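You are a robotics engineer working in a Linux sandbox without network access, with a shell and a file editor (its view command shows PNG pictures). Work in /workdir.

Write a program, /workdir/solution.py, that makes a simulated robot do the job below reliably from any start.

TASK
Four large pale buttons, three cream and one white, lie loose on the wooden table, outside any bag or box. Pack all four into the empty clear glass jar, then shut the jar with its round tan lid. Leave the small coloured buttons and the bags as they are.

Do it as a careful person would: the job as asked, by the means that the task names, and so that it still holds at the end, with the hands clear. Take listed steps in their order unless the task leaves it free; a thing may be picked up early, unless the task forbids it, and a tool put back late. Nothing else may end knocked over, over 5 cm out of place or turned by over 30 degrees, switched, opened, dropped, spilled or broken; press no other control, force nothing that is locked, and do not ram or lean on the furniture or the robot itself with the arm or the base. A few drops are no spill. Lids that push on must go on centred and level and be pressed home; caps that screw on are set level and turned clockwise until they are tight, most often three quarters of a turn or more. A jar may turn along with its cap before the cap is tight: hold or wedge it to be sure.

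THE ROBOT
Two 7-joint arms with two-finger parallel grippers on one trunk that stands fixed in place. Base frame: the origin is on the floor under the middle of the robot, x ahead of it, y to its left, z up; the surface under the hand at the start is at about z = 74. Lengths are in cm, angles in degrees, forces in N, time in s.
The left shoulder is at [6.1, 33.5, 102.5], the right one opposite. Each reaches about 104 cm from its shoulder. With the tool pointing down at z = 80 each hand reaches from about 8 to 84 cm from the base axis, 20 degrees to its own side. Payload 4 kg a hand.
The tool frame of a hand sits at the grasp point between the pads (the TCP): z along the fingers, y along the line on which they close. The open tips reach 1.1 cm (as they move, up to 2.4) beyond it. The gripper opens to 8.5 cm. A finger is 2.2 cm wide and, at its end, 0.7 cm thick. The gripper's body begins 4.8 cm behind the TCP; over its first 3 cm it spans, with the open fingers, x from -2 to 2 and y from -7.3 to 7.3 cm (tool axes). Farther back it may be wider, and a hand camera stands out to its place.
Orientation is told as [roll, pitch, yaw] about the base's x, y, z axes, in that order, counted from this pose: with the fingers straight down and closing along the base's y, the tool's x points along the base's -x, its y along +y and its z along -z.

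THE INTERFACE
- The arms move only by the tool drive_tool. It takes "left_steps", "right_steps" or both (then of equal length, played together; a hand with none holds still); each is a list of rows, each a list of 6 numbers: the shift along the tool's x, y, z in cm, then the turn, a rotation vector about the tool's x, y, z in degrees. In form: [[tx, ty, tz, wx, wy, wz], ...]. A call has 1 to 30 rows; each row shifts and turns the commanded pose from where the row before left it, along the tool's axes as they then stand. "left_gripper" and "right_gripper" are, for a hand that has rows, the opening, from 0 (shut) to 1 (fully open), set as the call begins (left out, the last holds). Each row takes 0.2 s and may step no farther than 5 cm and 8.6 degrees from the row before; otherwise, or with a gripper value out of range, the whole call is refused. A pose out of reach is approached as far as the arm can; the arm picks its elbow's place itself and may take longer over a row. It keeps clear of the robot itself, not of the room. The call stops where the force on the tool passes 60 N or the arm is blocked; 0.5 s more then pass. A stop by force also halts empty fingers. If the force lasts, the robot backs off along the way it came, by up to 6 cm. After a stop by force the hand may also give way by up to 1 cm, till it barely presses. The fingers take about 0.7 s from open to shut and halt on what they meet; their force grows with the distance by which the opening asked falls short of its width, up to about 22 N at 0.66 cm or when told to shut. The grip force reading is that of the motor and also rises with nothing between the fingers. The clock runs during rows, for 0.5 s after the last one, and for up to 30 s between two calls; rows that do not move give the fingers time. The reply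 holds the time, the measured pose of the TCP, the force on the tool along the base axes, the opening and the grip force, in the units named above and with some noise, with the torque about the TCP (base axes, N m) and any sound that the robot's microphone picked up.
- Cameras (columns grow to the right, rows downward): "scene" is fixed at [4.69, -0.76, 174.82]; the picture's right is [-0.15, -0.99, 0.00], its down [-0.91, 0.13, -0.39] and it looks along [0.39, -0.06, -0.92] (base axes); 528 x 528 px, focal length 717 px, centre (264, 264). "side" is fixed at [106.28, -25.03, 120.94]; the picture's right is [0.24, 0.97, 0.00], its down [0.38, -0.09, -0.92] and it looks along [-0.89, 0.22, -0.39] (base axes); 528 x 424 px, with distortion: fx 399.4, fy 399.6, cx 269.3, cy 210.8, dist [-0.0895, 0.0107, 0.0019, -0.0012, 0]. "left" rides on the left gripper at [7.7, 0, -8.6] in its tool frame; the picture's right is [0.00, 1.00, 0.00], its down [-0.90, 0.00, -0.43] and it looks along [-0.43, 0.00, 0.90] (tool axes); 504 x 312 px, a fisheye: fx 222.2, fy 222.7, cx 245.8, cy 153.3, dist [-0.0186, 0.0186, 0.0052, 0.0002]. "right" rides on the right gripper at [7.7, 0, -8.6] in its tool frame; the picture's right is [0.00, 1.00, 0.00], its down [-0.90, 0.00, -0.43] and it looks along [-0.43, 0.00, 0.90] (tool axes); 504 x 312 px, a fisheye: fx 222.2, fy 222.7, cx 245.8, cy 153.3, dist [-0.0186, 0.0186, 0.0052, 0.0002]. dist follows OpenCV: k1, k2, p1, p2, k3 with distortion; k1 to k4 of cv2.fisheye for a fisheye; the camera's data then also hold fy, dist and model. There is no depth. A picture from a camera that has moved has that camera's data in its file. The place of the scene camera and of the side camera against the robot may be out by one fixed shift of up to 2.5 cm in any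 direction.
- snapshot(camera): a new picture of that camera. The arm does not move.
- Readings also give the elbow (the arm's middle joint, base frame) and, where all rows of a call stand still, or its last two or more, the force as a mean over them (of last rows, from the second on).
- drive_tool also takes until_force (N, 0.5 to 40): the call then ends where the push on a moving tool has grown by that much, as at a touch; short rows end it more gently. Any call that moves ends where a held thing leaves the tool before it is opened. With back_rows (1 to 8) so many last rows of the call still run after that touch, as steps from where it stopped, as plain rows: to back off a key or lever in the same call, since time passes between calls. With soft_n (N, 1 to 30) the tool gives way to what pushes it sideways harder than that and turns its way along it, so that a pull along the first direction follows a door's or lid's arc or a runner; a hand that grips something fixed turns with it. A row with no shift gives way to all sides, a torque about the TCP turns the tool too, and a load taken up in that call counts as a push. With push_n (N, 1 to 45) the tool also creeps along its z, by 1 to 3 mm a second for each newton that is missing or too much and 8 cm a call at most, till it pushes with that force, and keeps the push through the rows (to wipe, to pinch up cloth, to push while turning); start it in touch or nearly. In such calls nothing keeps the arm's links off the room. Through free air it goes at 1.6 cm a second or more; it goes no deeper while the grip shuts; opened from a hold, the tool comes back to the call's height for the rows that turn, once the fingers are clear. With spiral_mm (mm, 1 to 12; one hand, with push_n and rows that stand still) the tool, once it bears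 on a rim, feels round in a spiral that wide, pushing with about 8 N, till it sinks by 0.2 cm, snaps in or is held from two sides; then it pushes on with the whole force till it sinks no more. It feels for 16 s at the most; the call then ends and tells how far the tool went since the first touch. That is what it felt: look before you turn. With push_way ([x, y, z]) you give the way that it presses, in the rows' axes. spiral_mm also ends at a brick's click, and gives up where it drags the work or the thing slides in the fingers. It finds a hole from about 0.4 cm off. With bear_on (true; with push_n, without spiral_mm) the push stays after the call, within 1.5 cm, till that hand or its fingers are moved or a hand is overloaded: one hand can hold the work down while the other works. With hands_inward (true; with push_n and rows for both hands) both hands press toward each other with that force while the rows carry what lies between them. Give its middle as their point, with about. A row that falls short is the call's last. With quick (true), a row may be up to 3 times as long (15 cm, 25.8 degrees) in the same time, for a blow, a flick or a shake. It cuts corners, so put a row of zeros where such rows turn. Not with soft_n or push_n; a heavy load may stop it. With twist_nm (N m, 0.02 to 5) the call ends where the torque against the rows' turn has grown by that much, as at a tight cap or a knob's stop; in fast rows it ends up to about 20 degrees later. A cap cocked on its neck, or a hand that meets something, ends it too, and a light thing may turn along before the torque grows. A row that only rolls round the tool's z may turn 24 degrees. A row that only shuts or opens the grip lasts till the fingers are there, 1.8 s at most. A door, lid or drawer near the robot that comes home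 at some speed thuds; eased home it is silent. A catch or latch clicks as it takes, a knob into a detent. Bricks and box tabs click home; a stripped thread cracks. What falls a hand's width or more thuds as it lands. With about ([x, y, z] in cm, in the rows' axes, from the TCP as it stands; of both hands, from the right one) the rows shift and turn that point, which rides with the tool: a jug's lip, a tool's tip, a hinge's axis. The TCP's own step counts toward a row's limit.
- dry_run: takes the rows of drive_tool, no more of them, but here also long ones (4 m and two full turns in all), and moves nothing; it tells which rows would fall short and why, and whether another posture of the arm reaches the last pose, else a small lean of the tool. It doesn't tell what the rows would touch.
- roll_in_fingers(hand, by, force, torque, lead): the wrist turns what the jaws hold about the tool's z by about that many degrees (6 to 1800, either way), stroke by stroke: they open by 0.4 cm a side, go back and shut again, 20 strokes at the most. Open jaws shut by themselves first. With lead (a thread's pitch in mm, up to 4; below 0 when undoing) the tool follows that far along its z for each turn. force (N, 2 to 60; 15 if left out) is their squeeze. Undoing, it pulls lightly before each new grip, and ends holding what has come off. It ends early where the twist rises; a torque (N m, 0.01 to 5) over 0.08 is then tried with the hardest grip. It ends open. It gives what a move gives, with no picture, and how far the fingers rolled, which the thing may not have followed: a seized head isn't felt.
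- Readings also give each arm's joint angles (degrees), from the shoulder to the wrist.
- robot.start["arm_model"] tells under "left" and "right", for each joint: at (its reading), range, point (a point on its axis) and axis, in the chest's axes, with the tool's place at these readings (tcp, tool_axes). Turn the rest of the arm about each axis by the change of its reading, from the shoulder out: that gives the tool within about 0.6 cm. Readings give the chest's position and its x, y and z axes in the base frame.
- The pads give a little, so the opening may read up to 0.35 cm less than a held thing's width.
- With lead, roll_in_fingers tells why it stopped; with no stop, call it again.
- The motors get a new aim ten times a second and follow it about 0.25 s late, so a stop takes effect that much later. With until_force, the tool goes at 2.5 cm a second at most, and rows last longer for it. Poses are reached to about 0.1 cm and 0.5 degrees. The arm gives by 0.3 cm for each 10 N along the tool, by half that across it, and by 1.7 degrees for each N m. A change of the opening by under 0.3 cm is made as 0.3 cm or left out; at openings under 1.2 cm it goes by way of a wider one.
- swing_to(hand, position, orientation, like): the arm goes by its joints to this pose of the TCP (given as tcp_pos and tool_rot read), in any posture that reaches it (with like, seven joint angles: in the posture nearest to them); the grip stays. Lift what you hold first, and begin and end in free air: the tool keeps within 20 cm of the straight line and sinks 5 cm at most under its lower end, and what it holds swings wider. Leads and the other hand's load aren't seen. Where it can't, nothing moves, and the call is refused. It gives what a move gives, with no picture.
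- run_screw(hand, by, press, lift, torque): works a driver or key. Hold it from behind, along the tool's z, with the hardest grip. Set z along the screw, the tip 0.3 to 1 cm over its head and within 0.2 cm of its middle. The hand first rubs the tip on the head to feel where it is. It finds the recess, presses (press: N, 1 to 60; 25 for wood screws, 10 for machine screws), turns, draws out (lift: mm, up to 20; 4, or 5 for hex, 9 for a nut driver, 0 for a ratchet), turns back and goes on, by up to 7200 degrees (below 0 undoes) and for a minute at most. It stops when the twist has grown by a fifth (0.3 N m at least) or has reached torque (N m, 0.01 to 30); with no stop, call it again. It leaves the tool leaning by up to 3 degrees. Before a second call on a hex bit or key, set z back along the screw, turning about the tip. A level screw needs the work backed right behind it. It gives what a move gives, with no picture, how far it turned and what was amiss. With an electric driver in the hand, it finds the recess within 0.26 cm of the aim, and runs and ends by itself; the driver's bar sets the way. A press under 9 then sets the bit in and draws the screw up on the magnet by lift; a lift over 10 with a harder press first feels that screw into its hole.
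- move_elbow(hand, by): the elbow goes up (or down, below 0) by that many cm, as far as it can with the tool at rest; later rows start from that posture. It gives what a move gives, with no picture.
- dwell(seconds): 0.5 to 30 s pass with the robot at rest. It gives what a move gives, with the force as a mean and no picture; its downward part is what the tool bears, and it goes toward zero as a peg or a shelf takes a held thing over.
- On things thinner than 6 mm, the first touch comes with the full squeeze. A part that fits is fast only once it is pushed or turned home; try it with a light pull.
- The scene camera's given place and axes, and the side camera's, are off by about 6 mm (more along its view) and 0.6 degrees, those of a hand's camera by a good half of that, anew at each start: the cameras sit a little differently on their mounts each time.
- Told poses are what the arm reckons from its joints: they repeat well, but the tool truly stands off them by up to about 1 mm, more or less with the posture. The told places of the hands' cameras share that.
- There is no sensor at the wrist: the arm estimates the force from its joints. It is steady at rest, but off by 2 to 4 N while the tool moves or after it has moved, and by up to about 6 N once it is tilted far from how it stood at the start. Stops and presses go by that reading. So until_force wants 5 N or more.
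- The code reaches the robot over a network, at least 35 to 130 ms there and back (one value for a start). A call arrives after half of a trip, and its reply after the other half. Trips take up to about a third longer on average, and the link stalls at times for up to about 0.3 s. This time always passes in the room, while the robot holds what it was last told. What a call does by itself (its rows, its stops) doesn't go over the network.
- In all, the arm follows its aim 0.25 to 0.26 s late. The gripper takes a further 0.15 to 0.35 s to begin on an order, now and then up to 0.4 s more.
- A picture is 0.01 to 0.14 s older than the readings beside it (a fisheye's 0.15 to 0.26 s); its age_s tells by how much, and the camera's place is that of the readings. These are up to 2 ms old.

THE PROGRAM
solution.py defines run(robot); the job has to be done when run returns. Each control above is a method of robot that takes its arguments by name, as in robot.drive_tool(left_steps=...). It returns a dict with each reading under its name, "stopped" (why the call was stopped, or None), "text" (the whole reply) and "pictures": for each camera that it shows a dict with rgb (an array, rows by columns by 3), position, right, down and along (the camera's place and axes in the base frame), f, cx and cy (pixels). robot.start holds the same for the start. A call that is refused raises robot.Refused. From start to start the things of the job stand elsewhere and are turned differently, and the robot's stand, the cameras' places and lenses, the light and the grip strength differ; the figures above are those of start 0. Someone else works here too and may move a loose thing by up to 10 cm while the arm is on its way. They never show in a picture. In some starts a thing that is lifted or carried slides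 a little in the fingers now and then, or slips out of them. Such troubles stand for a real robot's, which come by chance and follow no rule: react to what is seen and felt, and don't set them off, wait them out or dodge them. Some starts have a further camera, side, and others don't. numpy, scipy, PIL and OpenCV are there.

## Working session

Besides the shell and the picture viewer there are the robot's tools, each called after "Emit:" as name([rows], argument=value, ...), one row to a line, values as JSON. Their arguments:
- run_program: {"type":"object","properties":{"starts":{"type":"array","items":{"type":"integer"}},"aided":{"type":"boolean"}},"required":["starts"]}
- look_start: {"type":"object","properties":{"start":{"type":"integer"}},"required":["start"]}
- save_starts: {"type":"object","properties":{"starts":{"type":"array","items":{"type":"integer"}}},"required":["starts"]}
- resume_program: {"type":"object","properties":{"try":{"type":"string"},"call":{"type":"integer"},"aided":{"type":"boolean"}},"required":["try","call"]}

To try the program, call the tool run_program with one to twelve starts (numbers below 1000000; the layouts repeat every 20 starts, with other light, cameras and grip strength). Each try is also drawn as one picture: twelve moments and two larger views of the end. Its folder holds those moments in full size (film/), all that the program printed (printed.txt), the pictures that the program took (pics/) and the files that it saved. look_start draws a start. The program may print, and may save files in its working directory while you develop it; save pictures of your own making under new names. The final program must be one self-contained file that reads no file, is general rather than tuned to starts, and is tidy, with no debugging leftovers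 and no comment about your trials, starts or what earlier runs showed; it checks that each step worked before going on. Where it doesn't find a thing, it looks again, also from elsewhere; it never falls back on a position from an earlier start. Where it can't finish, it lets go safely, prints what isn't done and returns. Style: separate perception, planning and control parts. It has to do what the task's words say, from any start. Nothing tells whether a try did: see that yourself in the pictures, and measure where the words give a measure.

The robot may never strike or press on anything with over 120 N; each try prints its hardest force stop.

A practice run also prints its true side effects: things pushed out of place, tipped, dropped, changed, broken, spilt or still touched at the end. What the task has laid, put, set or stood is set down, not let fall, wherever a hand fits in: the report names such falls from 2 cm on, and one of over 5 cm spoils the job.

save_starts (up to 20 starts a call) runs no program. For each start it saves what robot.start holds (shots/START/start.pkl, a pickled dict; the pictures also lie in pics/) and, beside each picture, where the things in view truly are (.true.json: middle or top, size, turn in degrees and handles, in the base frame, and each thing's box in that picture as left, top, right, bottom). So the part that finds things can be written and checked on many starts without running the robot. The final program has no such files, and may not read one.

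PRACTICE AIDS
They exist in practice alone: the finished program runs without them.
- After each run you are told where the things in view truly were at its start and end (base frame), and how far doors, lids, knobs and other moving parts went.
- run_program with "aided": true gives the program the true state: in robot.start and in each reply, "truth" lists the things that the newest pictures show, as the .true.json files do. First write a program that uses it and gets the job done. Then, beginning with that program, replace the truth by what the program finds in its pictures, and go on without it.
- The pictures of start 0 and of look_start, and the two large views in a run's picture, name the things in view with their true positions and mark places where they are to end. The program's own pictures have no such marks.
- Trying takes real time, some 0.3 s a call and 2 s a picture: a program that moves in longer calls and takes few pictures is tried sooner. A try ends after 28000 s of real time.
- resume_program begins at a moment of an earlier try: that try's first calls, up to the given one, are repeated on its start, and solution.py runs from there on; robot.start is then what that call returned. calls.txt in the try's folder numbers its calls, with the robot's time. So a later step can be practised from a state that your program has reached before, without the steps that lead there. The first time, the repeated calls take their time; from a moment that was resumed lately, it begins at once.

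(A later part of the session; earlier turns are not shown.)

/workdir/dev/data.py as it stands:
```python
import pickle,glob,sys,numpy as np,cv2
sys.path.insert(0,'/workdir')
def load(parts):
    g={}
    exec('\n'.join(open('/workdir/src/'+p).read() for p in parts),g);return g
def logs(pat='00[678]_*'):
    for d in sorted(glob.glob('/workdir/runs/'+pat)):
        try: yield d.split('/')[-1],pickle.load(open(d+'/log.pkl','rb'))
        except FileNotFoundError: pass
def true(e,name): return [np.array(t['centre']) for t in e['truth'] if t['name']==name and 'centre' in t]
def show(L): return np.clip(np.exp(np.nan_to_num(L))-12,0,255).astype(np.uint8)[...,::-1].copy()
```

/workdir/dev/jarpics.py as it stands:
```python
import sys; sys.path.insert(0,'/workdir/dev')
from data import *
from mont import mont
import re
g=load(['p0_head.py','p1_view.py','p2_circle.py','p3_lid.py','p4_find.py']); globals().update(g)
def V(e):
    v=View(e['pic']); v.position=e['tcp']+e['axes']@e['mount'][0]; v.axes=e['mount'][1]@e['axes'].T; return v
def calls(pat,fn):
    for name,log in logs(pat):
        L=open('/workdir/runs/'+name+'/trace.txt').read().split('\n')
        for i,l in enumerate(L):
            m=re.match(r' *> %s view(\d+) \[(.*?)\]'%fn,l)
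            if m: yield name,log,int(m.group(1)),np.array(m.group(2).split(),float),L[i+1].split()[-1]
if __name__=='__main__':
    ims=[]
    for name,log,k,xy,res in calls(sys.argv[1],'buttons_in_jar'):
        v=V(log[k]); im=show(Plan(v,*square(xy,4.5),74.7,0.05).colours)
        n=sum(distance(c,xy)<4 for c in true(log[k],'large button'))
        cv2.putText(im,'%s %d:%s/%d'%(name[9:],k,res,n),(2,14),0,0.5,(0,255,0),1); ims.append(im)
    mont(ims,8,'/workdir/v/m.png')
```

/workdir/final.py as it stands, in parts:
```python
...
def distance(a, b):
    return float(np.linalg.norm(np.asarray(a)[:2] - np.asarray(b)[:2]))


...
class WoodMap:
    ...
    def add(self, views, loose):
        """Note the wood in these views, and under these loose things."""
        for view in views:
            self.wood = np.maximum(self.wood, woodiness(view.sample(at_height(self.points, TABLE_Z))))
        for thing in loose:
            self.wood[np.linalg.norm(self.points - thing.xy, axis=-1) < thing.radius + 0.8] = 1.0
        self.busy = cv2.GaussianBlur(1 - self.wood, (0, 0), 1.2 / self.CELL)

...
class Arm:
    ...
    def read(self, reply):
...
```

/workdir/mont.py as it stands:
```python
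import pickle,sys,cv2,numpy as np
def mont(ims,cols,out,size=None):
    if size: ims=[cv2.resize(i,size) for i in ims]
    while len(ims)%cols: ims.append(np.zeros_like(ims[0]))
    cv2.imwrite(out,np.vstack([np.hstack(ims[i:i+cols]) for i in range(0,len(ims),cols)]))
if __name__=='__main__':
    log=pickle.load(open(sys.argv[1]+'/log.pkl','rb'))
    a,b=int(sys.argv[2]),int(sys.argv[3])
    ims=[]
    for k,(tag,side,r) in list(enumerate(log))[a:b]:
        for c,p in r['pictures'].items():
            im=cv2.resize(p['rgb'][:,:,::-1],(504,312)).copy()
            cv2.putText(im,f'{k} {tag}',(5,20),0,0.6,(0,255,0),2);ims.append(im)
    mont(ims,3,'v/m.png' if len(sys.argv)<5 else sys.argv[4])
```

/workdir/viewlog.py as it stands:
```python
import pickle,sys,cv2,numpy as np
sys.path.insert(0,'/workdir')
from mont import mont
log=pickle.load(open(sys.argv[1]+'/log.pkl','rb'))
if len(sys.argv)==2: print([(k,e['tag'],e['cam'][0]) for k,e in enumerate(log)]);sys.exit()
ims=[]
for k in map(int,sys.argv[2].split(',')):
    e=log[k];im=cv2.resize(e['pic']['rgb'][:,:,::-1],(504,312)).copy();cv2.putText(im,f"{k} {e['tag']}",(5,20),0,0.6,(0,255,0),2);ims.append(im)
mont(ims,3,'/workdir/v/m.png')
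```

```bash
cd /workdir && awk '/#89 /,/#146 /' runs/018_start21/trace.txt | grep -v "^ *#1[01][0-9] \|^ *#9[3-9] " | cut -c1-210; grep "= jar" runs/018_start21/trace.txt
```

```text
    #89 drive r t147 [23.04, -1.76, 92.75] [-0.1, -0.1, 11.7] F[0.6, -0.3, 0.3] op2.05 j7 100  
    > Table.visit_jar  right
      #90 drive r t150 [41.64, -0.28, 92.66] [-0.1, 0.1, 11.7] F[-1.1, 1.1, 1.5] op0.00 j7 120 the held thing left the tool; the comman 
    < Table.visit_jar None
    > Packer.count_in  right
      > Table.visit_jar  right
        #91 drive r t152 [48.37, 0.3, 92.69] [-0.1, 0.1, 11.7] F[0.5, -0.1, 0.1] op0.00 j7 127  
        pic 28 l[42.3, 0.5, 75.0] g[42.6, -0.9, 80.6] l[44.3, -0.2, 74.8] l[42.5, -0.1, 74.6] l[42.0, -2.4, 74.6] l[40.0, -23.0, 75.0]
        > fit_rim view28 [42.48 -0.91]
        < fit_rim [42.47 -0.91]
      < Table.visit_jar view28
      > buttons_in_jar view28 [42.47 -0.91]
      < buttons_in_jar 2
    < Packer.count_in None
  < Packer.deliver None
< Packer.next_step True
> Table.survey  0
  pic 29 l[42.3, 0.5, 75.0] g[42.6, -0.9, 80.6] l[44.3, -0.2, 74.8] l[42.5, -0.1, 74.6] l[42.0, -2.4, 74.6] l[40.0, -23.0, 75.0] l[30.9, 71.3, 75.3] l[31.6, 70.6, 74.6] l[31.3, 71.1, 75.0] l[28.6, 70.6, 75.0] l
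  pic 30 l[42.3, 0.5, 75.0] g[42.6, -0.9, 80.6] l[44.3, -0.2, 74.8] l[42.5, -0.1, 74.6] l[42.0, -2.4, 74.6] l[40.0, -23.0, 75.0] l[30.9, 71.3, 75.3] l[31.6, 70.6, 74.6] l[31.3, 71.1, 75.0] l[28.6, 70.6, 75.0] l
  pic 31 l[42.3, 0.5, 75.0] g[42.6, -0.9, 80.6] l[44.3, -0.2, 74.8] l[42.5, -0.1, 74.6] l[42.0, -2.4, 74.6] l[40.0, -23.0, 75.0]
  pic 32 l[42.3, 0.5, 75.0] g[42.6, -0.9, 80.6] l[44.3, -0.2, 74.8] l[42.5, -0.1, 74.6] l[42.0, -2.4, 74.6] l[40.0, -23.0, 75.0]
  pic 33 l[42.3, 0.5, 75.0] g[42.6, -0.9, 80.6] l[44.3, -0.2, 74.8] l[42.5, -0.1, 74.6] l[42.0, -2.4, 74.6] l[40.0, -23.0, 75.0]
  pic 34 l[42.3, 0.5, 75.0] g[42.6, -0.9, 80.6] l[44.3, -0.2, 74.8] l[42.5, -0.1, 74.6] l[42.0, -2.4, 74.6]
< Table.survey None
= jar [42.47 -0.91] lid Thing[ 39.75 -23.25  76.  ] buttons (Thing[90.2  6.2 74.4]) packed 3+1
> Packer.next_step 
< Packer.next_step False
> Table.survey  1
  pic 35 l[42.3, 0.5, 75.0] g[42.6, -0.9, 80.6] l[44.3, -0.2, 74.8] l[42.5, -0.1, 74.6] l[42.0, -2.4, 74.6] l[40.0, -23.0, 75.0]
  pic 36 l[42.3, 0.5, 75.0] g[42.6, -0.9, 80.6] l[44.3, -0.2, 74.8] l[42.5, -0.1, 74.6] l[42.0, -2.4, 74.6] l[40.0, -23.0, 75.0]
  pic 37 l[42.3, 0.5, 75.0] g[42.6, -0.9, 80.6] l[44.3, -0.2, 74.8] l[42.5, -0.1, 74.6] l[42.0, -2.4, 74.6] l[40.0, -23.0, 75.0]
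  pic 38 l[42.3, 0.5, 75.0] g[42.6, -0.9, 80.6] l[44.3, -0.2, 74.8] l[42.5, -0.1, 74.6] l[42.0, -2.4, 74.6]
  pic 39 l[42.3, 0.5, 75.0] g[42.6, -0.9, 80.6] l[44.3, -0.2, 74.8] l[42.5, -0.1, 74.6] l[42.0, -2.4, 74.6] l[40.0, -23.0, 75.0]
  pic 40 l[42.3, 0.5, 75.0] g[42.6, -0.9, 80.6] l[44.3, -0.2, 74.8] l[42.5, -0.1, 74.6] l[42.0, -2.4, 74.6] l[40.0, -23.0, 75.0]
  #120 drive r t191 [67.02, -35.99, 108.03] [0.2, 0.2, -102.3] F[0.0, -0.9, 0.5] op8.53 j7 70  
  pic 41 l[42.3, 0.5, 75.0] g[42.6, -0.9, 80.6] l[44.3, -0.2, 74.8] l[42.5, -0.1, 74.6] l[42.0, -2.4, 74.6] l[40.0, -23.0, 75.0]
  #122 drive r t193 [64.22, -17.97, 108.01] [0.2, -0.2, -85.5] F[-0.3, 0.4, -0.6] op8.53 j7 68  
  pic 42 l[42.3, 0.5, 75.0] g[42.6, -0.9, 80.6] l[44.3, -0.2, 74.8] l[42.5, -0.1, 74.6] l[42.0, -2.4, 74.6]
< Table.survey None
= jar [42.47 -0.91] lid Thing[ 39.75 -23.25  76.  ] buttons (Thing[ 57.8 -39.   74.4]) packed 3+1
> Packer.next_step 
  #124 drive r t197 [57.81, -39.05, 108.07] [-0.1, 0.3, -56.2] F[0.0, 0.5, 1.4] op3.46 j7 110  
  #125 drive r t199 [57.81, -39.1, 92.67] [-0.1, 0.0, -56.2] F[0.7, 1.8, 0.5] op3.46 j7 103  
  pic 43 l[42.3, 0.5, 75.0] g[42.6, -0.9, 80.6] l[44.3, -0.2, 74.8] l[42.5, -0.1, 74.6] l[42.0, -2.4, 74.6] l[40.0, -23.0, 75.0]
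  > Table.spot_button  view43 Thing[ 57.8 -39.   74.4] 13.00
  < Table.spot_button [ 57.6 -39.2  74.4]
  > Packer.pick  right Thing[ 57.6 -39.2  74.4] Pose[ 57.8  -39.    76.29 -56.18   0.  ]
    #127 drive r t206 [57.63, -39.19, 79.36] [0.0, 0.0, -56.2] F[0.3, 0.2, 0.5] op3.46 j7 96  
    pic 44 l[42.3, 0.5, 75.0] g[42.6, -0.9, 80.6] l[44.3, -0.2, 74.8] l[42.5, -0.1, 74.6] l[42.0, -2.4, 74.6] l[40.0, -23.0, 75.0]
    > Table.spot_button  view44 Thing[ 57.6 -39.2  74.4] 1.50
    < Table.spot_button [ 57.8 -39.   74.4]
    > Packer.pinch right Pose[ 57.8  -39.    76.29 -56.18   0.  ] 0.22
      #129 drive r t207 [57.85, -38.95, 77.57] [0.0, 0.0, -56.2] F[0.4, -0.5, 0.8] op3.46 j7 95  
      #130 drive r t210 [57.87, -38.93, 76.3] [0.0, 0.0, -56.2] F[1.0, 0.5, 1.4] op3.46 j7 94 the force on the tool changed by as much 
      #131 drive r t211 [57.88, -38.96, 76.3] [0.0, 0.0, -56.2] F[1.2, 0.3, 0.7] op3.46 j7 95  
      #132 drive r t212 [57.91, -38.96, 76.39] [0.0, 0.0, -56.2] F[2.1, 0.2, 2.3] op0.00 j7 95  
      #133 drive r t214 [57.84, -39.01, 76.33] [0.0, 0.0, -56.2] F[1.0, 0.3, 0.3] op3.49 j7 94  
    < Packer.pinch False
  < Packer.pick False
< Packer.next_step False
> Packer.next_step 
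  #134 drive r t216 [57.76, -39.02, 92.78] [0.1, 0.0, -56.2] F[-0.1, -0.7, 0.6] op3.49 j7 103  
  #135 drive r t218 [57.83, -38.98, 92.72] [-0.1, 0.0, -106.2] F[-0.3, -0.2, 1.0] op3.49 j7 60  
  pic 45 l[42.3, 0.5, 75.0] g[42.6, -0.9, 80.6] l[44.3, -0.2, 74.8] l[42.5, -0.1, 74.6] l[42.0, -2.4, 74.6] l[40.0, -23.0, 75.0]
  > Table.spot_button  view45 Thing[ 57.8 -39.   74.4] 13.00
  < Table.spot_button [ 58.  -39.2  74.4]
  > Packer.pick  right Thing[ 58.  -39.2  74.4] Pose[  57.8   -39.     76.29 -106.18    0.  ]
    #137 drive r t225 [57.94, -39.25, 79.35] [-0.2, 0.0, -106.1] F[-0.4, 0.7, 1.2] op3.49 j7 54  
    pic 46 l[42.3, 0.5, 75.0] g[42.6, -0.9, 80.6] l[44.3, -0.2, 74.8] l[42.5, -0.1, 74.6] l[42.0, -2.4, 74.6] l[40.0, -23.0, 75.0]
    > Table.spot_button  view46 Thing[ 58.  -39.2  74.4] 1.50
    < Table.spot_button [ 58.4 -38.8  74.4]
    > Packer.pinch right Pose[  58.4   -38.8    76.29 -106.18    0.  ] 0.28
      #139 drive r t226 [58.4, -38.89, 77.49] [0.2, 0.1, -106.2] F[-1.2, -0.4, 1.5] op3.49 j7 53  
      #140 drive r t229 [58.38, -38.87, 76.3] [0.1, 0.0, -106.2] F[-0.5, 0.1, 2.6] op3.53 j7 52 the force on the tool changed by as much 
      #141 drive r t230 [58.41, -38.89, 76.31] [0.2, 0.1, -106.2] F[0.1, 0.3, 1.7] op3.49 j7 52  
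      #142 drive r t231 [58.42, -38.92, 76.37] [0.0, 0.0, -106.2] F[0.1, 0.2, 3.3] op0.00 j7 53  
      #143 drive r t233 [58.41, -38.87, 76.3] [0.0, 0.0, -106.2] F[0.1, 0.3, 0.6] op3.49 j7 52  
    < Packer.pinch False
  < Packer.pick False
< Packer.next_step False
> Packer.next_step 
  #144 drive r t235 [58.36, -38.89, 92.72] [0.1, 0.0, -106.2] F[-0.5, 1.9, 1.3] op3.49 j7 60  
  #145 drive r t237 [58.43, -38.82, 92.73] [-0.1, 0.0, -155.8] F[-0.4, 0.0, 0.7] op3.49 j7 16  
  pic 47 l[42.3, 0.5, 75.0] g[42.6, -0.9, 80.6] l[44.3, -0.2, 74.8] l[42.5, -0.1, 74.6] l[42.0, -2.4, 74.6] l[40.0, -23.0, 75.0]
  > Table.spot_button  view47 Thing[ 58.4 -38.8  74.4] 13.00
  < Table.spot_button [ 58.6 -39.2  74.4]
  > Packer.pick  right Thing[ 58.6 -39.2  74.4] Pose[  58.4   -38.8    76.29 -155.9     0.  ]
    #147 drive r t244 [58.6, -39.24, 79.36] [-0.1, 0.0, -155.7] F[0.3, 0.0, 2.2] op3.49 j7 14  
    pic 48 l[42.3, 0.5, 75.0] g[42.6, -0.9, 80.6] l[44.3, -0.2, 74.8] l[42.5, -0.1, 74.6] l[42.0, -2.4, 74.6] l[40.0, -23.0, 75.0]
    > Table.spot_button  view48 Thing[ 58.6 -39.2  74.4] 1.50
    < Table.spot_button [ 58.6 -39.   74.4]
    > Packer.pinch right Pose[  58.6   -39.     76.29 -155.9     0.  ] 0.34
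      #149 drive r t246 [58.56, -39.02, 77.5] [-0.1, 0.0, -155.7] F[-0.2, 0.5, 0.5] op3.49 j7 13  
      #150 drive r t248 [58.56, -39.01, 76.31] [-0.1, 0.0, -155.8] F[-0.1, 0.5, 3.4] op3.49 j7 12 the force on the tool changed by as much 
      #151 drive r t249 [58.58, -39.02, 76.31] [-0.1, 0.0, -155.8] F[0.1, 0.5, 3.1] op3.49 j7 12  
      #152 drive r t250 [58.6, -39.02, 76.4] [0.2, -0.2, -155.7] F[-0.1, 0.3, 4.3] op0.00 j7 11  
      #153 drive r t252 [58.59, -39.02, 76.31] [0.2, -0.3, -155.7] F[-0.2, -0.1, 2.7] op3.49 j7 11  
    < Packer.pinch False
  < Packer.pick False
< Packer.next_step False
> Packer.next_step 
  #154 drive r t254 [58.55, -38.99, 92.72] [0.2, -0.2, -155.7] F[1.5, 0.3, 0.4] op3.49 j7 17  
  #155 drive r t258 [58.57, -39.03, 92.67] [0.3, -0.2, -26.2] F[0.1, 0.5, 0.5] op3.49 j7 130  
  pic 49 l[42.3, 0.5, 75.0] g[42.6, -0.9, 80.6] l[44.3, -0.2, 74.8] l[42.5, -0.1, 74.6] l[42.0, -2.4, 74.6] l[40.0, -23.0, 75.0]
  > Table.spot_button  view49 Thing[ 58.6 -39.   74.4] 13.00
  < Table.spot_button [ 57.6 -39.4  74.4]
< Packer.next_step False
> Packer.next_step 
  #157 drive r t260 [57.53, -39.42, 92.74] [-0.1, -0.1, -26.7] F[0.8, 0.0, 0.9] op3.49 j7 130  
  pic 50 l[42.3, 0.5, 75.0] g[42.6, -0.9, 80.6] l[44.3, -0.2, 74.8] l[42.5, -0.1, 74.6] l[42.0, -2.4, 74.6] l[40.0, -23.0, 75.0]
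  > Table.spot_button  view50 Thing[ 57.6 -39.4  74.4] 13.00
  < Table.spot_button [ 57.4 -39.6  74.4]
  > Packer.pick  right Thing[ 57.4 -39.6  74.4] Pose[ 57.6  -39.4   76.29 -26.64   0.  ]
    #159 drive r t266 [57.48, -39.61, 79.35] [-0.1, 0.0, -26.6] F[0.1, 0.5, 1.7] op3.49 j7 123  
    pic 51 l[42.3, 0.5, 75.0] g[42.6, -0.9, 80.6] l[44.3, -0.2, 74.8] l[42.5, -0.1, 74.6] l[42.0, -2.4, 74.6] l[40.0, -23.0, 75.0]
    > Table.spot_button  view51 Thing[ 57.4 -39.6  74.4] 1.50
    < Table.spot_button [ 57.2 -39.2  74.4]
    > Packer.pinch right Pose[ 57.2  -39.2   76.29 -26.64   0.  ] 0.40
      #161 drive r t268 [57.21, -39.23, 77.52] [-0.1, 0.0, -26.6] F[1.2, 0.6, 2.2] op3.49 j7 121  
      #162 drive r t270 [57.26, -39.18, 76.4] [0.0, 0.0, -26.6] F[-0.4, 2.5, 3.0] op2.45 j7 121 the force on the tool changed by as much 
      #163 drive r t271 [57.23, -39.21, 76.31] [0.0, 0.0, -26.6] F[-0.2, 1.0, 1.7] op3.35 j7 121  
      #164 drive r t272 [57.24, -39.19, 76.38] [0.0, 0.0, -26.6] F[0.3, 1.6, 1.9] op0.00 j7 121  
      #165 drive r t274 [57.22, -39.19, 76.3] [0.0, 0.0, -26.6] F[0.5, 1.1, 0.5] op3.38 j7 121  
    < Packer.pinch False
  < Packer.pick False
< Packer.next_step False
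> Packer.next_step 
  #166 drive r t276 [57.18, -39.18, 92.7] [0.0, 0.0, -26.6] F[0.2, 0.2, -0.2] op3.38 j7 130  
  #167 drive r t278 [57.21, -39.16, 92.74] [-0.2, 0.1, -76.7] F[0.1, -0.1, 0.5] op3.38 j7 86  
  pic 52 l[42.3, 0.5, 75.0] g[42.6, -0.9, 80.6] l[44.3, -0.2, 74.8] l[42.5, -0.1, 74.6] l[42.0, -2.4, 74.6] l[40.0, -23.0, 75.0]
  > Table.spot_button  view52 Thing[ 57.2 -39.2  74.4] 13.00
  < Table.spot_button [ 57.6 -39.2  74.4]
  > Packer.pick  right Thing[ 57.6 -39.2  74.4] Pose[ 57.2  -39.2   76.29 -76.47   0.  ]
    #169 drive r t285 [57.71, -39.27, 79.33] [-0.2, 0.1, -76.7] F[0.1, 0.2, 1.5] op3.38 j7 80  
    pic 53 l[42.3, 0.5, 75.0] g[42.6, -0.9, 80.6] l[44.3, -0.2, 74.8] l[42.5, -0.1, 74.6] l[42.0, -2.4, 74.6] l[40.0, -23.0, 75.0]
    > Table.spot_button  view53 Thing[ 57.6 -39.2  74.4] 1.50
    < Table.spot_button [ 57.8 -38.8  74.4]
    > Packer.pinch right Pose[ 57.8  -38.8   76.29 -76.47   0.  ] 0.46
      #171 drive r t287 [57.89, -38.83, 77.51] [0.2, -0.1, -76.7] F[0.3, 0.3, 0.6] op3.38 j7 78  
      #172 drive r t289 [57.87, -38.79, 76.31] [0.2, -0.1, -76.7] F[0.2, -0.6, 1.8] op3.38 j7 78 the force on the tool changed by as much 
      #173 drive r t290 [57.88, -38.8, 76.31] [0.3, -0.1, -76.7] F[0.3, -0.7, 1.3] op3.38 j7 78  
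      #174 drive r t291 [57.91, -38.82, 76.38] [-0.2, 0.1, -76.7] F[0.4, 0.5, 2.5] op0.00 j7 78  
      #175 drive r t292 [57.86, -38.82, 76.31] [-0.1, 0.1, -76.7] F[0.4, -0.6, 0.5] op3.38 j7 78  
    < Packer.pinch False
  < Packer.pick False
< Packer.next_step False
> Packer.next_step 
  #176 drive r t295 [57.9, -38.84, 92.76] [-0.1, 0.1, -76.7] F[0.4, -0.1, 0.4] op3.38 j7 86  
  #177 drive r t297 [57.74, -38.82, 92.74] [-0.1, 0.0, -125.8] F[-0.2, 1.5, 0.9] op3.38 j7 44  
  pic 54 l[42.3, 0.5, 75.0] g[42.6, -0.9, 80.6] l[44.3, -0.2, 74.8] l[42.5, -0.1, 74.6] l[42.0, -2.4, 74.6] l[40.0, -23.0, 75.0]
  > Table.spot_button  view54 Thing[ 57.8 -38.8  74.4] 13.00
  < Table.spot_button [ 58.2 -39.2  74.4]
  > Packer.pick  right Thing[ 58.2 -39.2  74.4] Pose[  57.8   -38.8    76.29 -125.97    0.  ]
    #179 drive r t303 [58.2, -39.14, 79.32] [-0.1, 0.0, -125.7] F[0.1, 1.0, 0.3] op3.38 j7 40  
    pic 55 l[42.3, 0.5, 75.0] g[42.6, -0.9, 80.6] l[44.3, -0.2, 74.8] l[42.5, -0.1, 74.6] l[42.0, -2.4, 74.6] l[40.0, -23.0, 75.0]
    > Table.spot_button  view55 Thing[ 58.2 -39.2  74.4] 1.50
    < Table.spot_button [ 58.2 -39.   74.4]
    > Packer.pinch right Pose[  58.2   -39.     76.29 -125.97    0.  ] 0.52
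      #181 drive r t305 [58.22, -38.91, 77.58] [-0.1, 0.0, -125.7] F[-0.2, -0.4, 1.1] op3.38 j7 38  
      #182 drive r t307 [58.18, -38.94, 76.31] [-0.1, 0.0, -125.7] F[-0.9, 0.7, 3.0] op3.38 j7 38 the force on the tool changed by as much 
      #183 drive r t308 [58.17, -38.92, 76.33] [0.3, 0.2, -125.7] F[-0.5, 0.2, 2.6] op3.38 j7 37  
      #184 drive r t310 [58.2, -38.97, 76.39] [0.4, 0.2, -125.7] F[1.0, 0.2, 1.8] op0.00 j7 37  
      #185 drive r t311 [58.17, -38.92, 76.34] [0.4, 0.1, -125.7] F[-0.3, -0.6, 0.0] op3.38 j7 37  
    < Packer.pinch False
  < Packer.pick False
< Packer.next_step False
> Packer.next_step 
< Packer.next_step False
> Table.survey  2
  #186 drive r t314 [58.22, -38.87, 102.04] [-0.1, 0.0, -125.7] F[-0.1, 0.5, 0.7] op3.38 j7 47  
  #187 drive r t317 [24.16, -7.84, 107.98] [0.1, 0.2, -116.3] F[0.0, -0.2, -0.3] op8.53 j7 8  
  pic 56 l[42.3, 0.5, 75.0] g[42.6, -0.9, 80.6] l[44.3, -0.2, 74.8] l[42.5, -0.1, 74.6] l[42.0, -2.4, 74.6] l[40.0, -23.0, 75.0]
  #189 drive r t319 [42.23, -7.9, 107.95] [-0.1, -0.2, -135.4] F[-0.3, -0.4, 0.0] op8.53 j7 -6  
  pic 57 l[42.3, 0.5, 75.0] g[42.6, -0.9, 80.6] l[44.3, -0.2, 74.8] l[42.5, -0.1, 74.6] l[42.0, -2.4, 74.6] l[40.0, -23.0, 75.0]
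  #191 drive r t321 [60.06, -7.99, 108.05] [0.1, 0.0, -145.1] F[-0.4, 0.3, 0.9] op8.53 j7 -1  
  pic 58 l[42.3, 0.5, 75.0] g[42.6, -0.9, 80.6] l[44.3, -0.2, 74.8] l[42.5, -0.1, 74.6] l[42.0, -2.4, 74.6]
  #193 drive r t324 [62.06, -29.99, 107.99] [0.0, 0.0, -166.4] F[-0.1, 0.6, 0.2] op8.53 j7 -2  
  pic 59 l[42.3, 0.5, 75.0] g[42.6, -0.9, 80.6] l[44.3, -0.2, 74.8] l[42.5, -0.1, 74.6] l[42.0, -2.4, 74.6] l[40.0, -23.0, 75.0]
  #195 drive r t326 [35.98, -29.89, 107.95] [0.0, 0.1, -163.8] F[1.0, 0.1, 0.3] op8.53 j7 11  
  pic 60 l[42.3, 0.5, 75.0] g[42.6, -0.9, 80.6] l[44.3, -0.2, 74.8] l[42.5, -0.1, 74.6] l[42.0, -2.4, 74.6] l[40.0, -23.0, 75.0]
  #197 drive r t331 [43.99, -50.02, 107.99] [-0.3, 0.2, -45.2] F[0.5, 1.1, 0.6] op8.53 j7 145  
  #198 drive l t334 [24.04, 7.99, 108.06] [0.3, -0.2, 115.3] F[0.3, 1.2, -0.8] op8.53 j7 37  
  pic 61 l[42.3, 0.5, 75.0] g[42.6, -0.9, 80.6] l[44.3, -0.2, 74.8] l[42.5, -0.1, 74.6] l[42.0, -2.4, 74.6] l[40.0, -23.0, 75.0]
  #200 drive l t336 [42.11, 8.02, 108.04] [-0.2, -0.1, 134.3] F[-0.9, -1.2, -0.6] op8.53 j7 43  
  pic 62 l[42.3, 0.5, 75.0] g[42.6, -0.9, 80.6] l[44.3, -0.2, 74.8] l[42.5, -0.1, 74.6] l[42.0, -2.4, 74.6] l[40.0, -23.0, 75.0]
  #202 drive l t338 [60.03, 8.07, 108.03] [0.0, -0.2, 144.6] F[1.1, 0.9, 0.5] op8.53 j7 30  
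  pic 63 l[42.3, 0.5, 75.0] g[42.6, -0.9, 80.6] l[44.3, -0.2, 74.8] l[42.5, -0.1, 74.6] l[42.0, -2.4, 74.6]
  #204 drive l t340 [61.93, 30.05, 108.04] [0.1, 0.1, 166.4] F[-0.6, -0.9, -1.7] op8.53 j7 36  
  pic 64 l[42.3, 0.5, 75.0] g[42.6, -0.9, 80.6] l[44.3, -0.2, 74.8] l[42.5, -0.1, 74.6] l[42.0, -2.4, 74.6] l[40.0, -23.0, 75.0]
  #206 drive l t343 [36.0, 30.0, 107.93] [0.4, 0.1, 163.4] F[-0.9, 0.4, -0.6] op8.53 j7 43  
  pic 65 l[42.3, 0.5, 75.0] g[42.6, -0.9, 80.6] l[44.3, -0.2, 74.8] l[42.5, -0.1, 74.6] l[42.0, -2.4, 74.6] l[40.0, -23.0, 75.0]
< Table.survey None
= jar [42.47 -0.91] lid Thing[ 39.75 -23.25  76.  ] buttons (Thing[64.6 -9.6 74.4]) packed 3+1
> Packer.next_step 
  #208 drive l t349 [43.98, 49.88, 108.02] [0.1, -0.3, 44.9] F[0.2, -0.6, -0.1] op8.53 j7 175  
  #209 swing l t355 [44.04, 49.98, 107.97] [0.0, -0.2, 45.0] F[-1.2, 2.5, 0.0] op8.53 j7 133  
  #210 drive r t358 [64.57, -9.52, 108.02] [0.0, -0.1, -28.2] F[0.2, 0.3, -0.2] op3.46 j7 124  
  #211 drive r t360 [64.56, -9.59, 92.7] [-0.1, -0.1, -27.9] F[0.5, 0.9, -0.2] op3.46 j7 114  
  pic 66 l[42.3, 0.5, 75.0] g[42.6, -0.9, 80.6] l[44.3, -0.2, 74.8] l[42.5, -0.1, 74.6] l[42.0, -2.4, 74.6]
  > Table.spot_button  view66 Thing[64.6 -9.6 74.4] 13.00
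  < Table.spot_button [ 63.8 -10.2  74.4]
  > Packer.pick  right Thing[ 63.8 -10.2  74.4] Pose[ 64.6   -9.6   76.29 -28.07   0.  ]
    #213 drive r t367 [63.8, -10.15, 79.36] [-0.1, -0.1, -27.9] F[-0.5, 1.1, 0.5] op3.46 j7 109  
    pic 67 l[42.3, 0.5, 75.0] g[42.6, -0.9, 80.6] l[44.3, -0.2, 74.8] l[42.5, -0.1, 74.6] l[42.0, -2.4, 74.6]
    > Table.spot_button  view67 Thing[ 63.8 -10.2  74.4] 1.50
    < Table.spot_button None
  < Packer.pick False
< Packer.next_step False
> Packer.next_step 
  #215 drive r t369 [63.71, -10.12, 92.76] [0.1, -0.3, -27.8] F[-0.7, 1.2, 0.2] op3.46 j7 113  
  #216 drive r t371 [63.8, -10.17, 92.76] [0.1, 0.1, -78.6] F[-0.9, 0.7, 0.3] op3.46 j7 67  
  pic 68 l[42.3, 0.5, 75.0] g[42.6, -0.9, 80.6] l[44.3, -0.2, 74.8] l[42.5, -0.1, 74.6] l[42.0, -2.4, 74.6]
  > Table.spot_button  view68 Thing[ 63.8 -10.2  74.4] 13.00
  < Table.spot_button [64.  -9.8 74.4]
  > Packer.pick  right Thing[64.  -9.8 74.4] Pose[ 63.8  -10.2   76.29 -78.3    0.  ]
    #218 drive r t378 [63.94, -9.91, 79.38] [0.1, 0.1, -78.5] F[0.3, 0.7, 0.1] op3.46 j7 64  
    pic 69 l[42.3, 0.5, 75.0] g[42.6, -0.9, 80.6] l[44.3, -0.2, 74.8] l[42.5, -0.1, 74.6] l[42.0, -2.4, 74.6]
    > Table.spot_button  view69 Thing[64.  -9.8 74.4] 1.50
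    < Table.spot_button None
  < Packer.pick False
< Packer.next_step False
> Packer.next_step 
< Packer.next_step False
> Table.survey  3
  #220 drive r t380 [63.93, -9.95, 102.09] [0.2, 0.1, -78.5] F[0.6, 1.7, 0.5] op3.46 j7 70  
  #221 drive r t384 [29.95, -15.04, 108.11] [0.1, 0.1, 12.0] F[-0.6, 0.5, -0.5] op8.50 j7 156  
  pic 70 l[42.3, 0.5, 75.0] g[42.6, -0.9, 80.6] l[44.3, -0.2, 74.8] l[42.5, -0.1, 74.6] l[42.0, -2.4, 74.6] l[40.0, -23.0, 75.0] l[30.9, 71.3, 75.3] l[28.6, 70.6, 75.0] l[31.4, 73.9, 75.3] l[29.1, 73.5, 74.9] l
  #223 drive r t386 [45.05, -15.09, 108.02] [-0.1, 0.0, 0.1] F[-1.1, -0.1, -1.0] op8.50 j7 135  
  pic 71 l[42.3, 0.5, 75.0] g[42.6, -0.9, 80.6] l[44.3, -0.2, 74.8] l[42.5, -0.1, 74.6] l[42.0, -2.4, 74.6] l[40.0, -23.0, 75.0] l[30.9, 71.3, 75.3] l[28.6, 70.6, 75.0] l[31.4, 73.9, 75.3] l[29.1, 73.5, 74.9] l
  #225 drive r t388 [60.06, -15.02, 108.05] [0.1, 0.1, -6.3] F[-1.3, 0.5, 0.6] op8.50 j7 139  
  pic 72 l[42.3, 0.5, 75.0] g[42.6, -0.9, 80.6] l[44.3, -0.2, 74.8] l[42.5, -0.1, 74.6] l[42.0, -2.4, 74.6] l[40.0, -23.0, 75.0]
  #227 drive r t391 [43.96, -49.97, 108.1] [0.0, -0.2, -44.9] F[0.9, 0.3, 1.6] op8.50 j7 144  
  #228 drive l t394 [29.95, 14.89, 108.13] [-0.2, 0.1, -12.8] F[1.6, 0.6, 0.5] op8.53 j7 146  
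  pic 73 l[42.3, 0.5, 75.0] g[42.6, -0.9, 80.6] l[44.3, -0.2, 74.8] l[42.5, -0.1, 74.6] l[42.0, -2.4, 74.6] l[40.0, -23.0, 75.0]
  #230 drive l t396 [44.97, 15.03, 108.08] [-0.3, 0.0, -0.7] F[0.3, -1.3, -0.1] op8.53 j7 133  
  pic 74 l[42.3, 0.5, 75.0] g[42.6, -0.9, 80.6] l[44.3, -0.2, 74.8] l[42.5, -0.1, 74.6] l[42.0, -2.4, 74.6] l[40.0, -23.0, 75.0]
  #232 drive l t397 [59.95, 15.09, 107.92] [0.3, 0.3, 5.9] F[-0.7, -0.2, 0.6] op8.53 j7 138  
  pic 75 l[42.3, 0.5, 75.0] g[42.6, -0.9, 80.6] l[44.3, -0.2, 74.8] l[42.5, -0.1, 74.6] l[42.0, -2.4, 74.6]
< Table.survey None
= jar [42.47 -0.91] lid Thing[ 39.75 -23.25  76.  ] buttons () packed 3+1
> Closer.next_step 
  #234 drive l t402 [41.06, -20.74, 107.88] [-0.3, -0.3, -8.2] F[-0.3, -1.2, 0.0] op8.53 j7 131  
  #235 drive l t403 [41.07, -20.74, 107.88] [-0.3, -0.4, -8.2] F[-0.2, -1.2, 0.0] op8.53 j7 131  
  #236 drive l t405 [40.88, -20.92, 107.85] [-0.4, -0.4, -8.2] F[0.1, -0.7, 0.2] op8.53 j7 130  
  #237 drive l t406 [40.88, -20.92, 107.85] [-0.4, -0.4, -8.2] F[0.2, -0.7, 0.3] op8.53 j7 130  
  #238 drive l t406 [40.88, -20.92, 107.85] [-0.4, -0.4, -8.2] F[0.2, -0.7, 0.2] op8.53 j7 130  
  #239 drive l t407 [40.88, -20.92, 107.85] [-0.4, -0.4, -8.2] F[0.1, -0.7, 0.2] op8.53 j7 130  
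  pic 76 l[42.3, 0.5, 75.0] g[42.6, -0.9, 80.6] l[44.3, -0.2, 74.8] l[42.5, -0.1, 74.6] l[42.0, -2.4, 74.6] l[40.0, -23.0, 75.0]
  > spot_lid view76 [ 39.75 -23.25] 12.00 76.00
  < spot_lid ([ 39.87 -23.11  75.68], [-0.  0.  1.], 1.00, False)
  > Closer.pick  left Pose[ 39.75 -23.25  76.05  -9.35   0.  ]
    #241 drive l t414 [40.36, -22.04, 93.62] [-0.1, -0.4, -8.6] F[0.1, -2.1, -0.6] op8.53 j7 115  
    #242 drive l t420 [39.74, -23.24, 79.5] [0.0, 0.1, -9.5] F[-0.7, -0.8, 1.1] op8.53 j7 112  
    #243 drive l t422 [39.77, -23.15, 78.97] [0.0, 0.1, -9.5] F[0.6, -0.8, 0.8] op8.53 j7 112  
    pic 77 l[42.3, 0.5, 75.0] g[42.6, -0.9, 80.6] l[44.3, -0.2, 74.8] l[42.5, -0.1, 74.6] l[42.0, -2.4, 74.6] l[40.0, -23.0, 75.0]
    > spot_lid view77 [ 39.87 -23.11] 1.50 76.00
    < spot_lid ([ 40.   -23.05  75.89], [ 0.01 -0.    1.  ], 0.89, False)
    #245 drive l t423 [39.95, -23.09, 78.43] [0.0, 0.1, -9.5] F[-0.3, -0.3, 0.5] op8.53 j7 112  
    #246 drive l t424 [39.95, -23.1, 78.46] [0.0, 0.1, -9.5] F[-0.4, -0.3, 0.7] op8.53 j7 112  
    #247 drive l t425 [40.08, -23.03, 78.47] [0.0, 0.1, -9.5] F[-0.5, 0.4, 1.0] op8.53 j7 112  
    #248 drive l t426 [39.98, -23.01, 78.47] [0.0, 0.1, -9.5] F[-0.7, 0.2, 1.6] op8.53 j7 112  
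    #249 drive l t429 [39.98, -23.04, 75.97] [0.0, 0.1, -9.5] F[1.0, -0.4, -0.7] op8.53 j7 111  
    #250 drive l t431 [40.0, -23.03, 76.03] [0.1, 0.1, -9.5] F[1.1, -0.3, -0.9] op7.88 j7 111  
  < Closer.pick ([ 40.   -23.05  75.89], [ 0.01 -0.    1.  ], 0.89, False)
  > Closer.deliver  left
    #251 drive l t433 [39.99, -23.01, 92.73] [0.1, 0.1, -9.5] F[-0.9, 0.9, 1.2] op7.88 j7 117  
    > Table.visit_jar  left (0)
      #252 drive l t436 [48.25, -2.33, 92.66] [-0.2, 0.3, -13.1] F[-1.6, -0.7, -0.7] op7.85 j7 129  
      pic 78 l[42.3, 0.5, 75.0] g[42.6, -0.9, 80.6] l[44.3, -0.2, 74.8] l[42.5, -0.1, 74.6] l[42.0, -2.4, 74.6] l[48.3, -2.3, 90.9]
      > fit_rim view78 [42.47 -0.91]
      < fit_rim [42.49 -0.89]
    < Table.visit_jar view78
    > Closer.seat left view78 [42.49 -0.89]
      > fit_held_lid view78 [48.25 -2.33 92.66] [[-0.97  0.23 -0.01]
 [ 0.23  0.97 -0.  ]
 [ 0.01 -0.   -1. 
      < fit_held_lid ([48.27 -2.41 91.84], [ 0.   -0.01  1.  ], 0.89, False)
      #254 drive l t439 [42.42, -0.75, 91.72] [-0.2, 0.1, -13.1] F[0.8, 0.3, -0.4] op7.85 j7 123  
      #255 drive l t440 [42.44, -0.73, 90.71] [-0.1, -0.3, -13.1] F[-0.8, -0.1, 0.0] op7.85 j7 122  
      #256 drive l t441 [42.51, -0.87, 90.71] [-0.1, -0.3, -13.1] F[-0.7, -0.1, -1.0] op7.85 j7 122  
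      #257 drive l t442 [42.42, -0.87, 90.73] [-0.1, -0.3, -13.1] F[-0.3, -0.8, -0.7] op7.85 j7 122  
      #258 drive l t443 [42.44, -0.74, 90.69] [-0.1, -0.3, -13.1] F[-0.5, -0.9, -0.6] op7.85 j7 122  
      #259 drive l t447 [42.52, -0.76, 89.21] [-0.1, -0.3, -13.1] F[0.4, -1.0, 0.4] op7.85 j7 121 the force on the tool changed by as much 
      pic 79 l[42.3, 0.6, 75.0] g[42.6, -0.7, 80.6] l[44.3, -0.1, 74.8] l[42.5, -0.1, 74.6] l[42.0, -2.4, 74.6] l[42.6, -0.8, 87.5]
      > fit_held_lid view79 [42.52 -0.76 89.21] [[-0.97  0.23  0.  ]
 [ 0.23  0.97 -0.  ]
 [-0.01 -0.   -1. 
      < fit_held_lid ([42.53 -0.82 88.42], [ 0. -0.  1.], 0.82, False)
    < Closer.seat True
    #261 drive l t448 [42.51, -0.76, 89.21] [-0.1, -0.3, -13.1] F[0.4, -1.0, -0.5] op8.53 j7 121  
  < Closer.deliver None
< Closer.next_step True
> Closer.next_step 
  #262 drive l t450 [42.49, -0.75, 92.71] [-0.1, -0.3, -13.1] F[1.3, -0.3, -0.4] op8.53 j7 123  
  #263 drive l t451 [42.48, -0.9, 92.71] [0.3, -0.2, 6.5] F[1.2, 1.0, -0.4] op8.53 j7 106  
  pic 80 l[42.3, 0.6, 75.0] g[42.6, -0.7, 80.6] l[44.3, -0.1, 74.8] l[42.5, -0.1, 74.6] l[42.0, -2.4, 74.6] l[42.6, -0.8, 87.5]
  > spot_lid view80 [42.49 -0.89] 12.00 88.35
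  < spot_lid ([42.57 -0.88 88.3 ], [ 0. -0.  1.], 0.90, False)
  > Closer.press  left
    #265 drive l t453 [42.48, -0.9, 92.68] [0.3, -0.2, 6.5] F[1.2, 0.9, -0.3] op0.00 j7 106  
    #266 drive l t454 [42.58, -0.91, 92.33] [-0.2, 0.0, 6.5] F[1.0, 0.5, -0.2] op0.00 j7 106  
    #267 drive l t457 [42.6, -0.95, 90.91] [-0.1, 0.0, 6.5] F[0.7, 1.6, 0.1] op0.00 j7 106 the force on the tool changed by as much 
    #268 drive l t458 [42.63, -0.94, 90.78] [-0.3, -0.3, 6.5] F[0.2, 3.7, 15.8] op0.00 j7 106  ['heard: snap']
    #269 drive l t460 [42.66, -0.96, 90.78] [-0.4, -0.3, 6.5] F[-1.3, 4.7, 24.7] op0.00 j7 106  
  < Closer.press True
< Closer.next_step False
#270 drive l t462 [42.63, -0.97, 100.5] [0.2, 0.0, 6.4] F[-0.1, -1.8, -1.3] op0.00 j7 110  
#271 drive l t463 [42.58, -0.98, 102.05] [0.2, 0.0, 6.4] F[-1.1, -0.7, -0.2] op0.00 j7 111  
#272 drive l t466 [43.78, 50.05, 108.19] [0.0, -0.2, 45.2] F[-0.3, -0.7, -1.3] op8.53 j7 150  
= jar [42.4 -1.2] lid Thing[ 39.75 -23.25  76.  ] buttons (Thing[ 57.49 -10.85  74.4 ], Thing[ 33.68 -13.07  74.4 ], Thing[35.46 14.34 74.4 ], Thing[22.76 -1.66 74.4 ]) packed 0+0
= jar [42.47 -0.91] lid Thing[ 39.75 -23.25  76.  ] buttons (Thing[90.2  6.2 74.4]) packed 3+1
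= jar [42.47 -0.91] lid Thing[ 39.75 -23.25  76.  ] buttons (Thing[ 57.8 -39.   74.4]) packed 3+1
= jar [42.47 -0.91] lid Thing[ 39.75 -23.25  76.  ] buttons (Thing[64.6 -9.6 74.4]) packed 3+1
= jar [42.47 -0.91] lid Thing[ 39.75 -23.25  76.  ] buttons () packed 3+1
```

```bash
cd /workdir && awk '/#112 /,/#124 /' runs/018_start29/trace.txt | grep "#" | cut -c1-150; python - <<'E'
import pickle
log=pickle.load(open('runs/018_start29/log.pkl','rb'))
last={}
for k,e in enumerate(log):
    for t in e['truth']:
        if t['name']=='zip bag' and abs(t['centre'][0]-70)<25: print(k,t['centre'],t['size'],t.get('yaw'),t.get('tilt'),end=' | ') if k in (2,26,30,31,32,33,34,35) else None
    if k in (2,26,30,31,32,33,34,35): print()
E
python viewlog.py runs/018_start29 29,30,31,32,33,34
```

```text
      #112 drive l t194 [66.67, 1.2, 77.51] [0.0, 0.1, 21.7] F[-1.3, -2.3, 0.7] op3.35 j7 116  
      #113 drive l t196 [66.76, 1.14, 76.34] [-0.1, 0.1, 21.6] F[0.6, -0.8, 1.2] op3.35 j7 116 the force on the tool changed by as much 
      #114 drive l t197 [66.7, 1.24, 76.34] [-0.1, 0.1, 21.6] F[1.2, -1.8, 0.4] op3.35 j7 116  
      #115 drive l t198 [66.74, 1.17, 76.47] [-0.1, 0.1, 21.6] F[0.0, -3.7, 2.5] op0.40 j7 116  
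    #116 drive l t200 [66.71, 1.15, 92.68] [-0.1, 0.1, 21.6] F[-0.3, -1.8, -0.6] op0.36 j7 122  
      #117 drive l t203 [52.71, 6.49, 92.68] [0.0, -0.1, 24.6] F[-0.4, -2.1, 0.6] op0.36 j7 102  
    #119 drive l t205 [47.26, 4.01, 91.19] [0.0, -0.2, 24.5] F[-1.2, -1.6, 0.4] op0.36 j7 94  
    #120 drive l t208 [47.25, 3.95, 85.81] [0.0, -0.2, 24.5] F[-0.7, -1.5, 1.2] op0.36 j7 92  
    #122 drive l t209 [47.26, 3.96, 85.83] [0.0, -0.2, 24.5] F[-0.6, -1.3, 1.2] op2.60 j7 92  
        #123 drive l t210 [47.28, 4.0, 92.67] [0.0, -0.2, 24.5] F[0.3, -1.7, -1.0] op2.60 j7 95  
        #124 drive l t212 [52.7, 6.6, 92.69] [0.0, 0.0, 24.6] F[0.5, -2.5, 1.0] op2.60 j7 102  Traceback (most recent call last):
  File "<stdin>", line 6, in <module>
KeyError: 'size'
```

View /workdir/v/m.png

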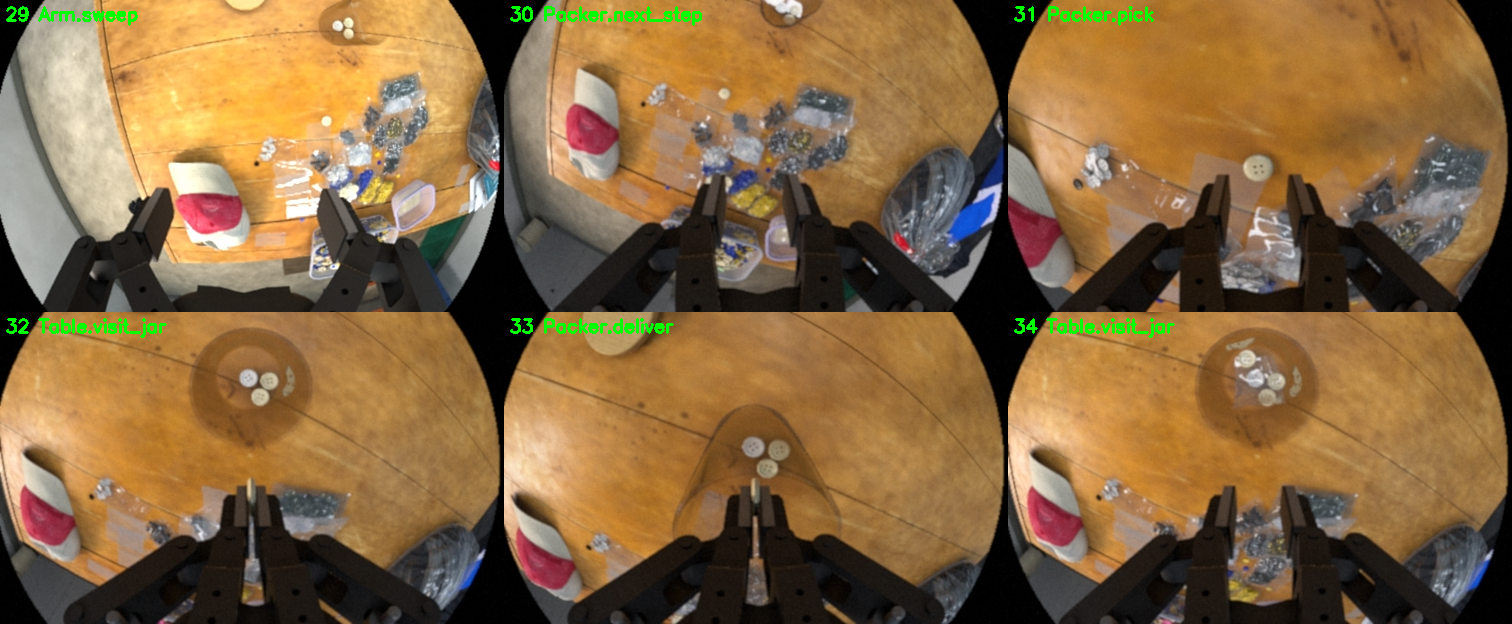

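```bash
cd /workdir && python - <<'E'
import pickle
log=pickle.load(open('runs/018_start29/log.pkl','rb'))
for k in (26,30,31,32,34):
    print(k,[(t['centre'],t.get('size'),t.get('tilt')) for t in log[k]['truth'] if t['name']=='zip bag'])
print([t for t in log[31]['truth'] if t['name']=='large button' and t['centre'][0]>60])
E
python viewlog.py runs/018_start21 28,41,43,44,66,67
```

```text
26 [([72.0, 6.7, 74.7], None, None)]
30 [([72.0, 6.7, 74.7], None, None), ([71.5, -0.5, 74.3], None, None)]
31 [([71.5, -0.5, 74.3], None, None), ([72.0, 6.7, 74.7], None, None), ([78.0, -6.2, 74.2], None, None)]
32 [([57.1, 6.9, 89.3], None, None), ([71.9, 6.8, 74.7], None, None)]
34 [([47.9, 4.5, 76.3], None, None), ([71.9, 6.8, 74.7], None, None)]
[{'name': 'large button', 'centre': [66.9, 1.1, 74.2], 'size': [2.1, 2.0, 0.4], 'yaw': -60.0, 'tilt': 179, 'foot_top_z': [74.0, 74.4]}]
```

View /workdir/v/m.png

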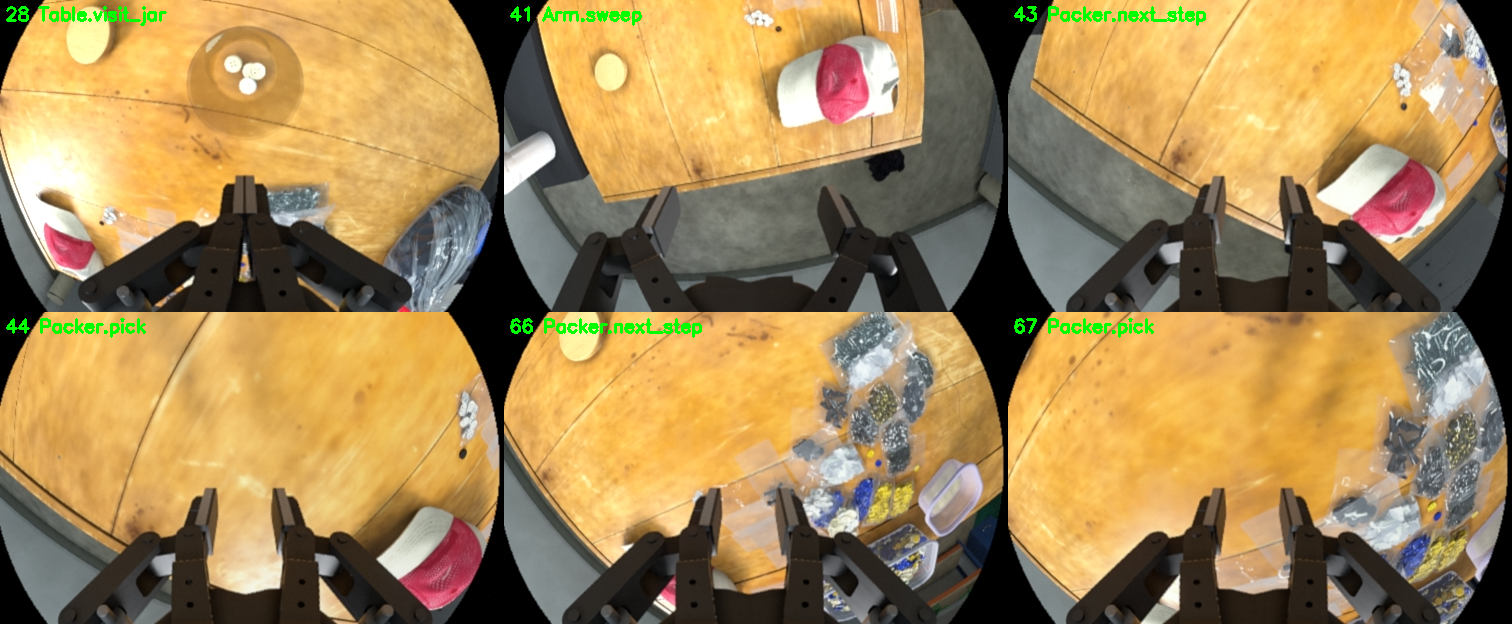

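```bash
cd /workdir && cat > dev/t25.py <<'E'
import sys; sys.path.insert(0,'/workdir/dev')
from jarpics import *
for name,log in logs('0[01]*'):
    seen=set()
    for k,e in enumerate(log):
        if not isinstance(e,dict): break
        jar=true(e,'glass storage jar')
        for t in e['truth']:
            if t['name']=='large button' and 'tilt' in t and 25<t['tilt']<155 and t['centre'][2]<78 and t['centre'][1]<60 and all(distance(j,t['centre'])>4 for j in jar):
                key=(round(t['centre'][0]),round(t['centre'][1]))
                if key not in seen: print(name,k,t['centre'],t['tilt']); seen.add(key)
E
python dev/t25.py; python - <<'E'
import glob,re
# where slipped buttons came to rest
import pickle,numpy as np
for d in sorted(glob.glob('/workdir/runs/0[01]*')):
    try: L=open(d+'/trace.txt').read().split('\n')
    except: continue
    s=[re.search(r't\d+ (\[.*?\])',l).group(1) for l in L if 'left the tool' in l]
    if s: print(d[-12:],len(s),end='; ')
E
```

```text
008_start10 40 [57.7, -32.0, 75.1] 89
014_start3 11 [43.9, -5.0, 75.1] 90
015_start3 0 [43.9, -5.0, 75.1] 90Traceback (most recent call last):
  File "<stdin>", line 7, in <module>
AttributeError: 'NoneType' object has no attribute 'group'
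```

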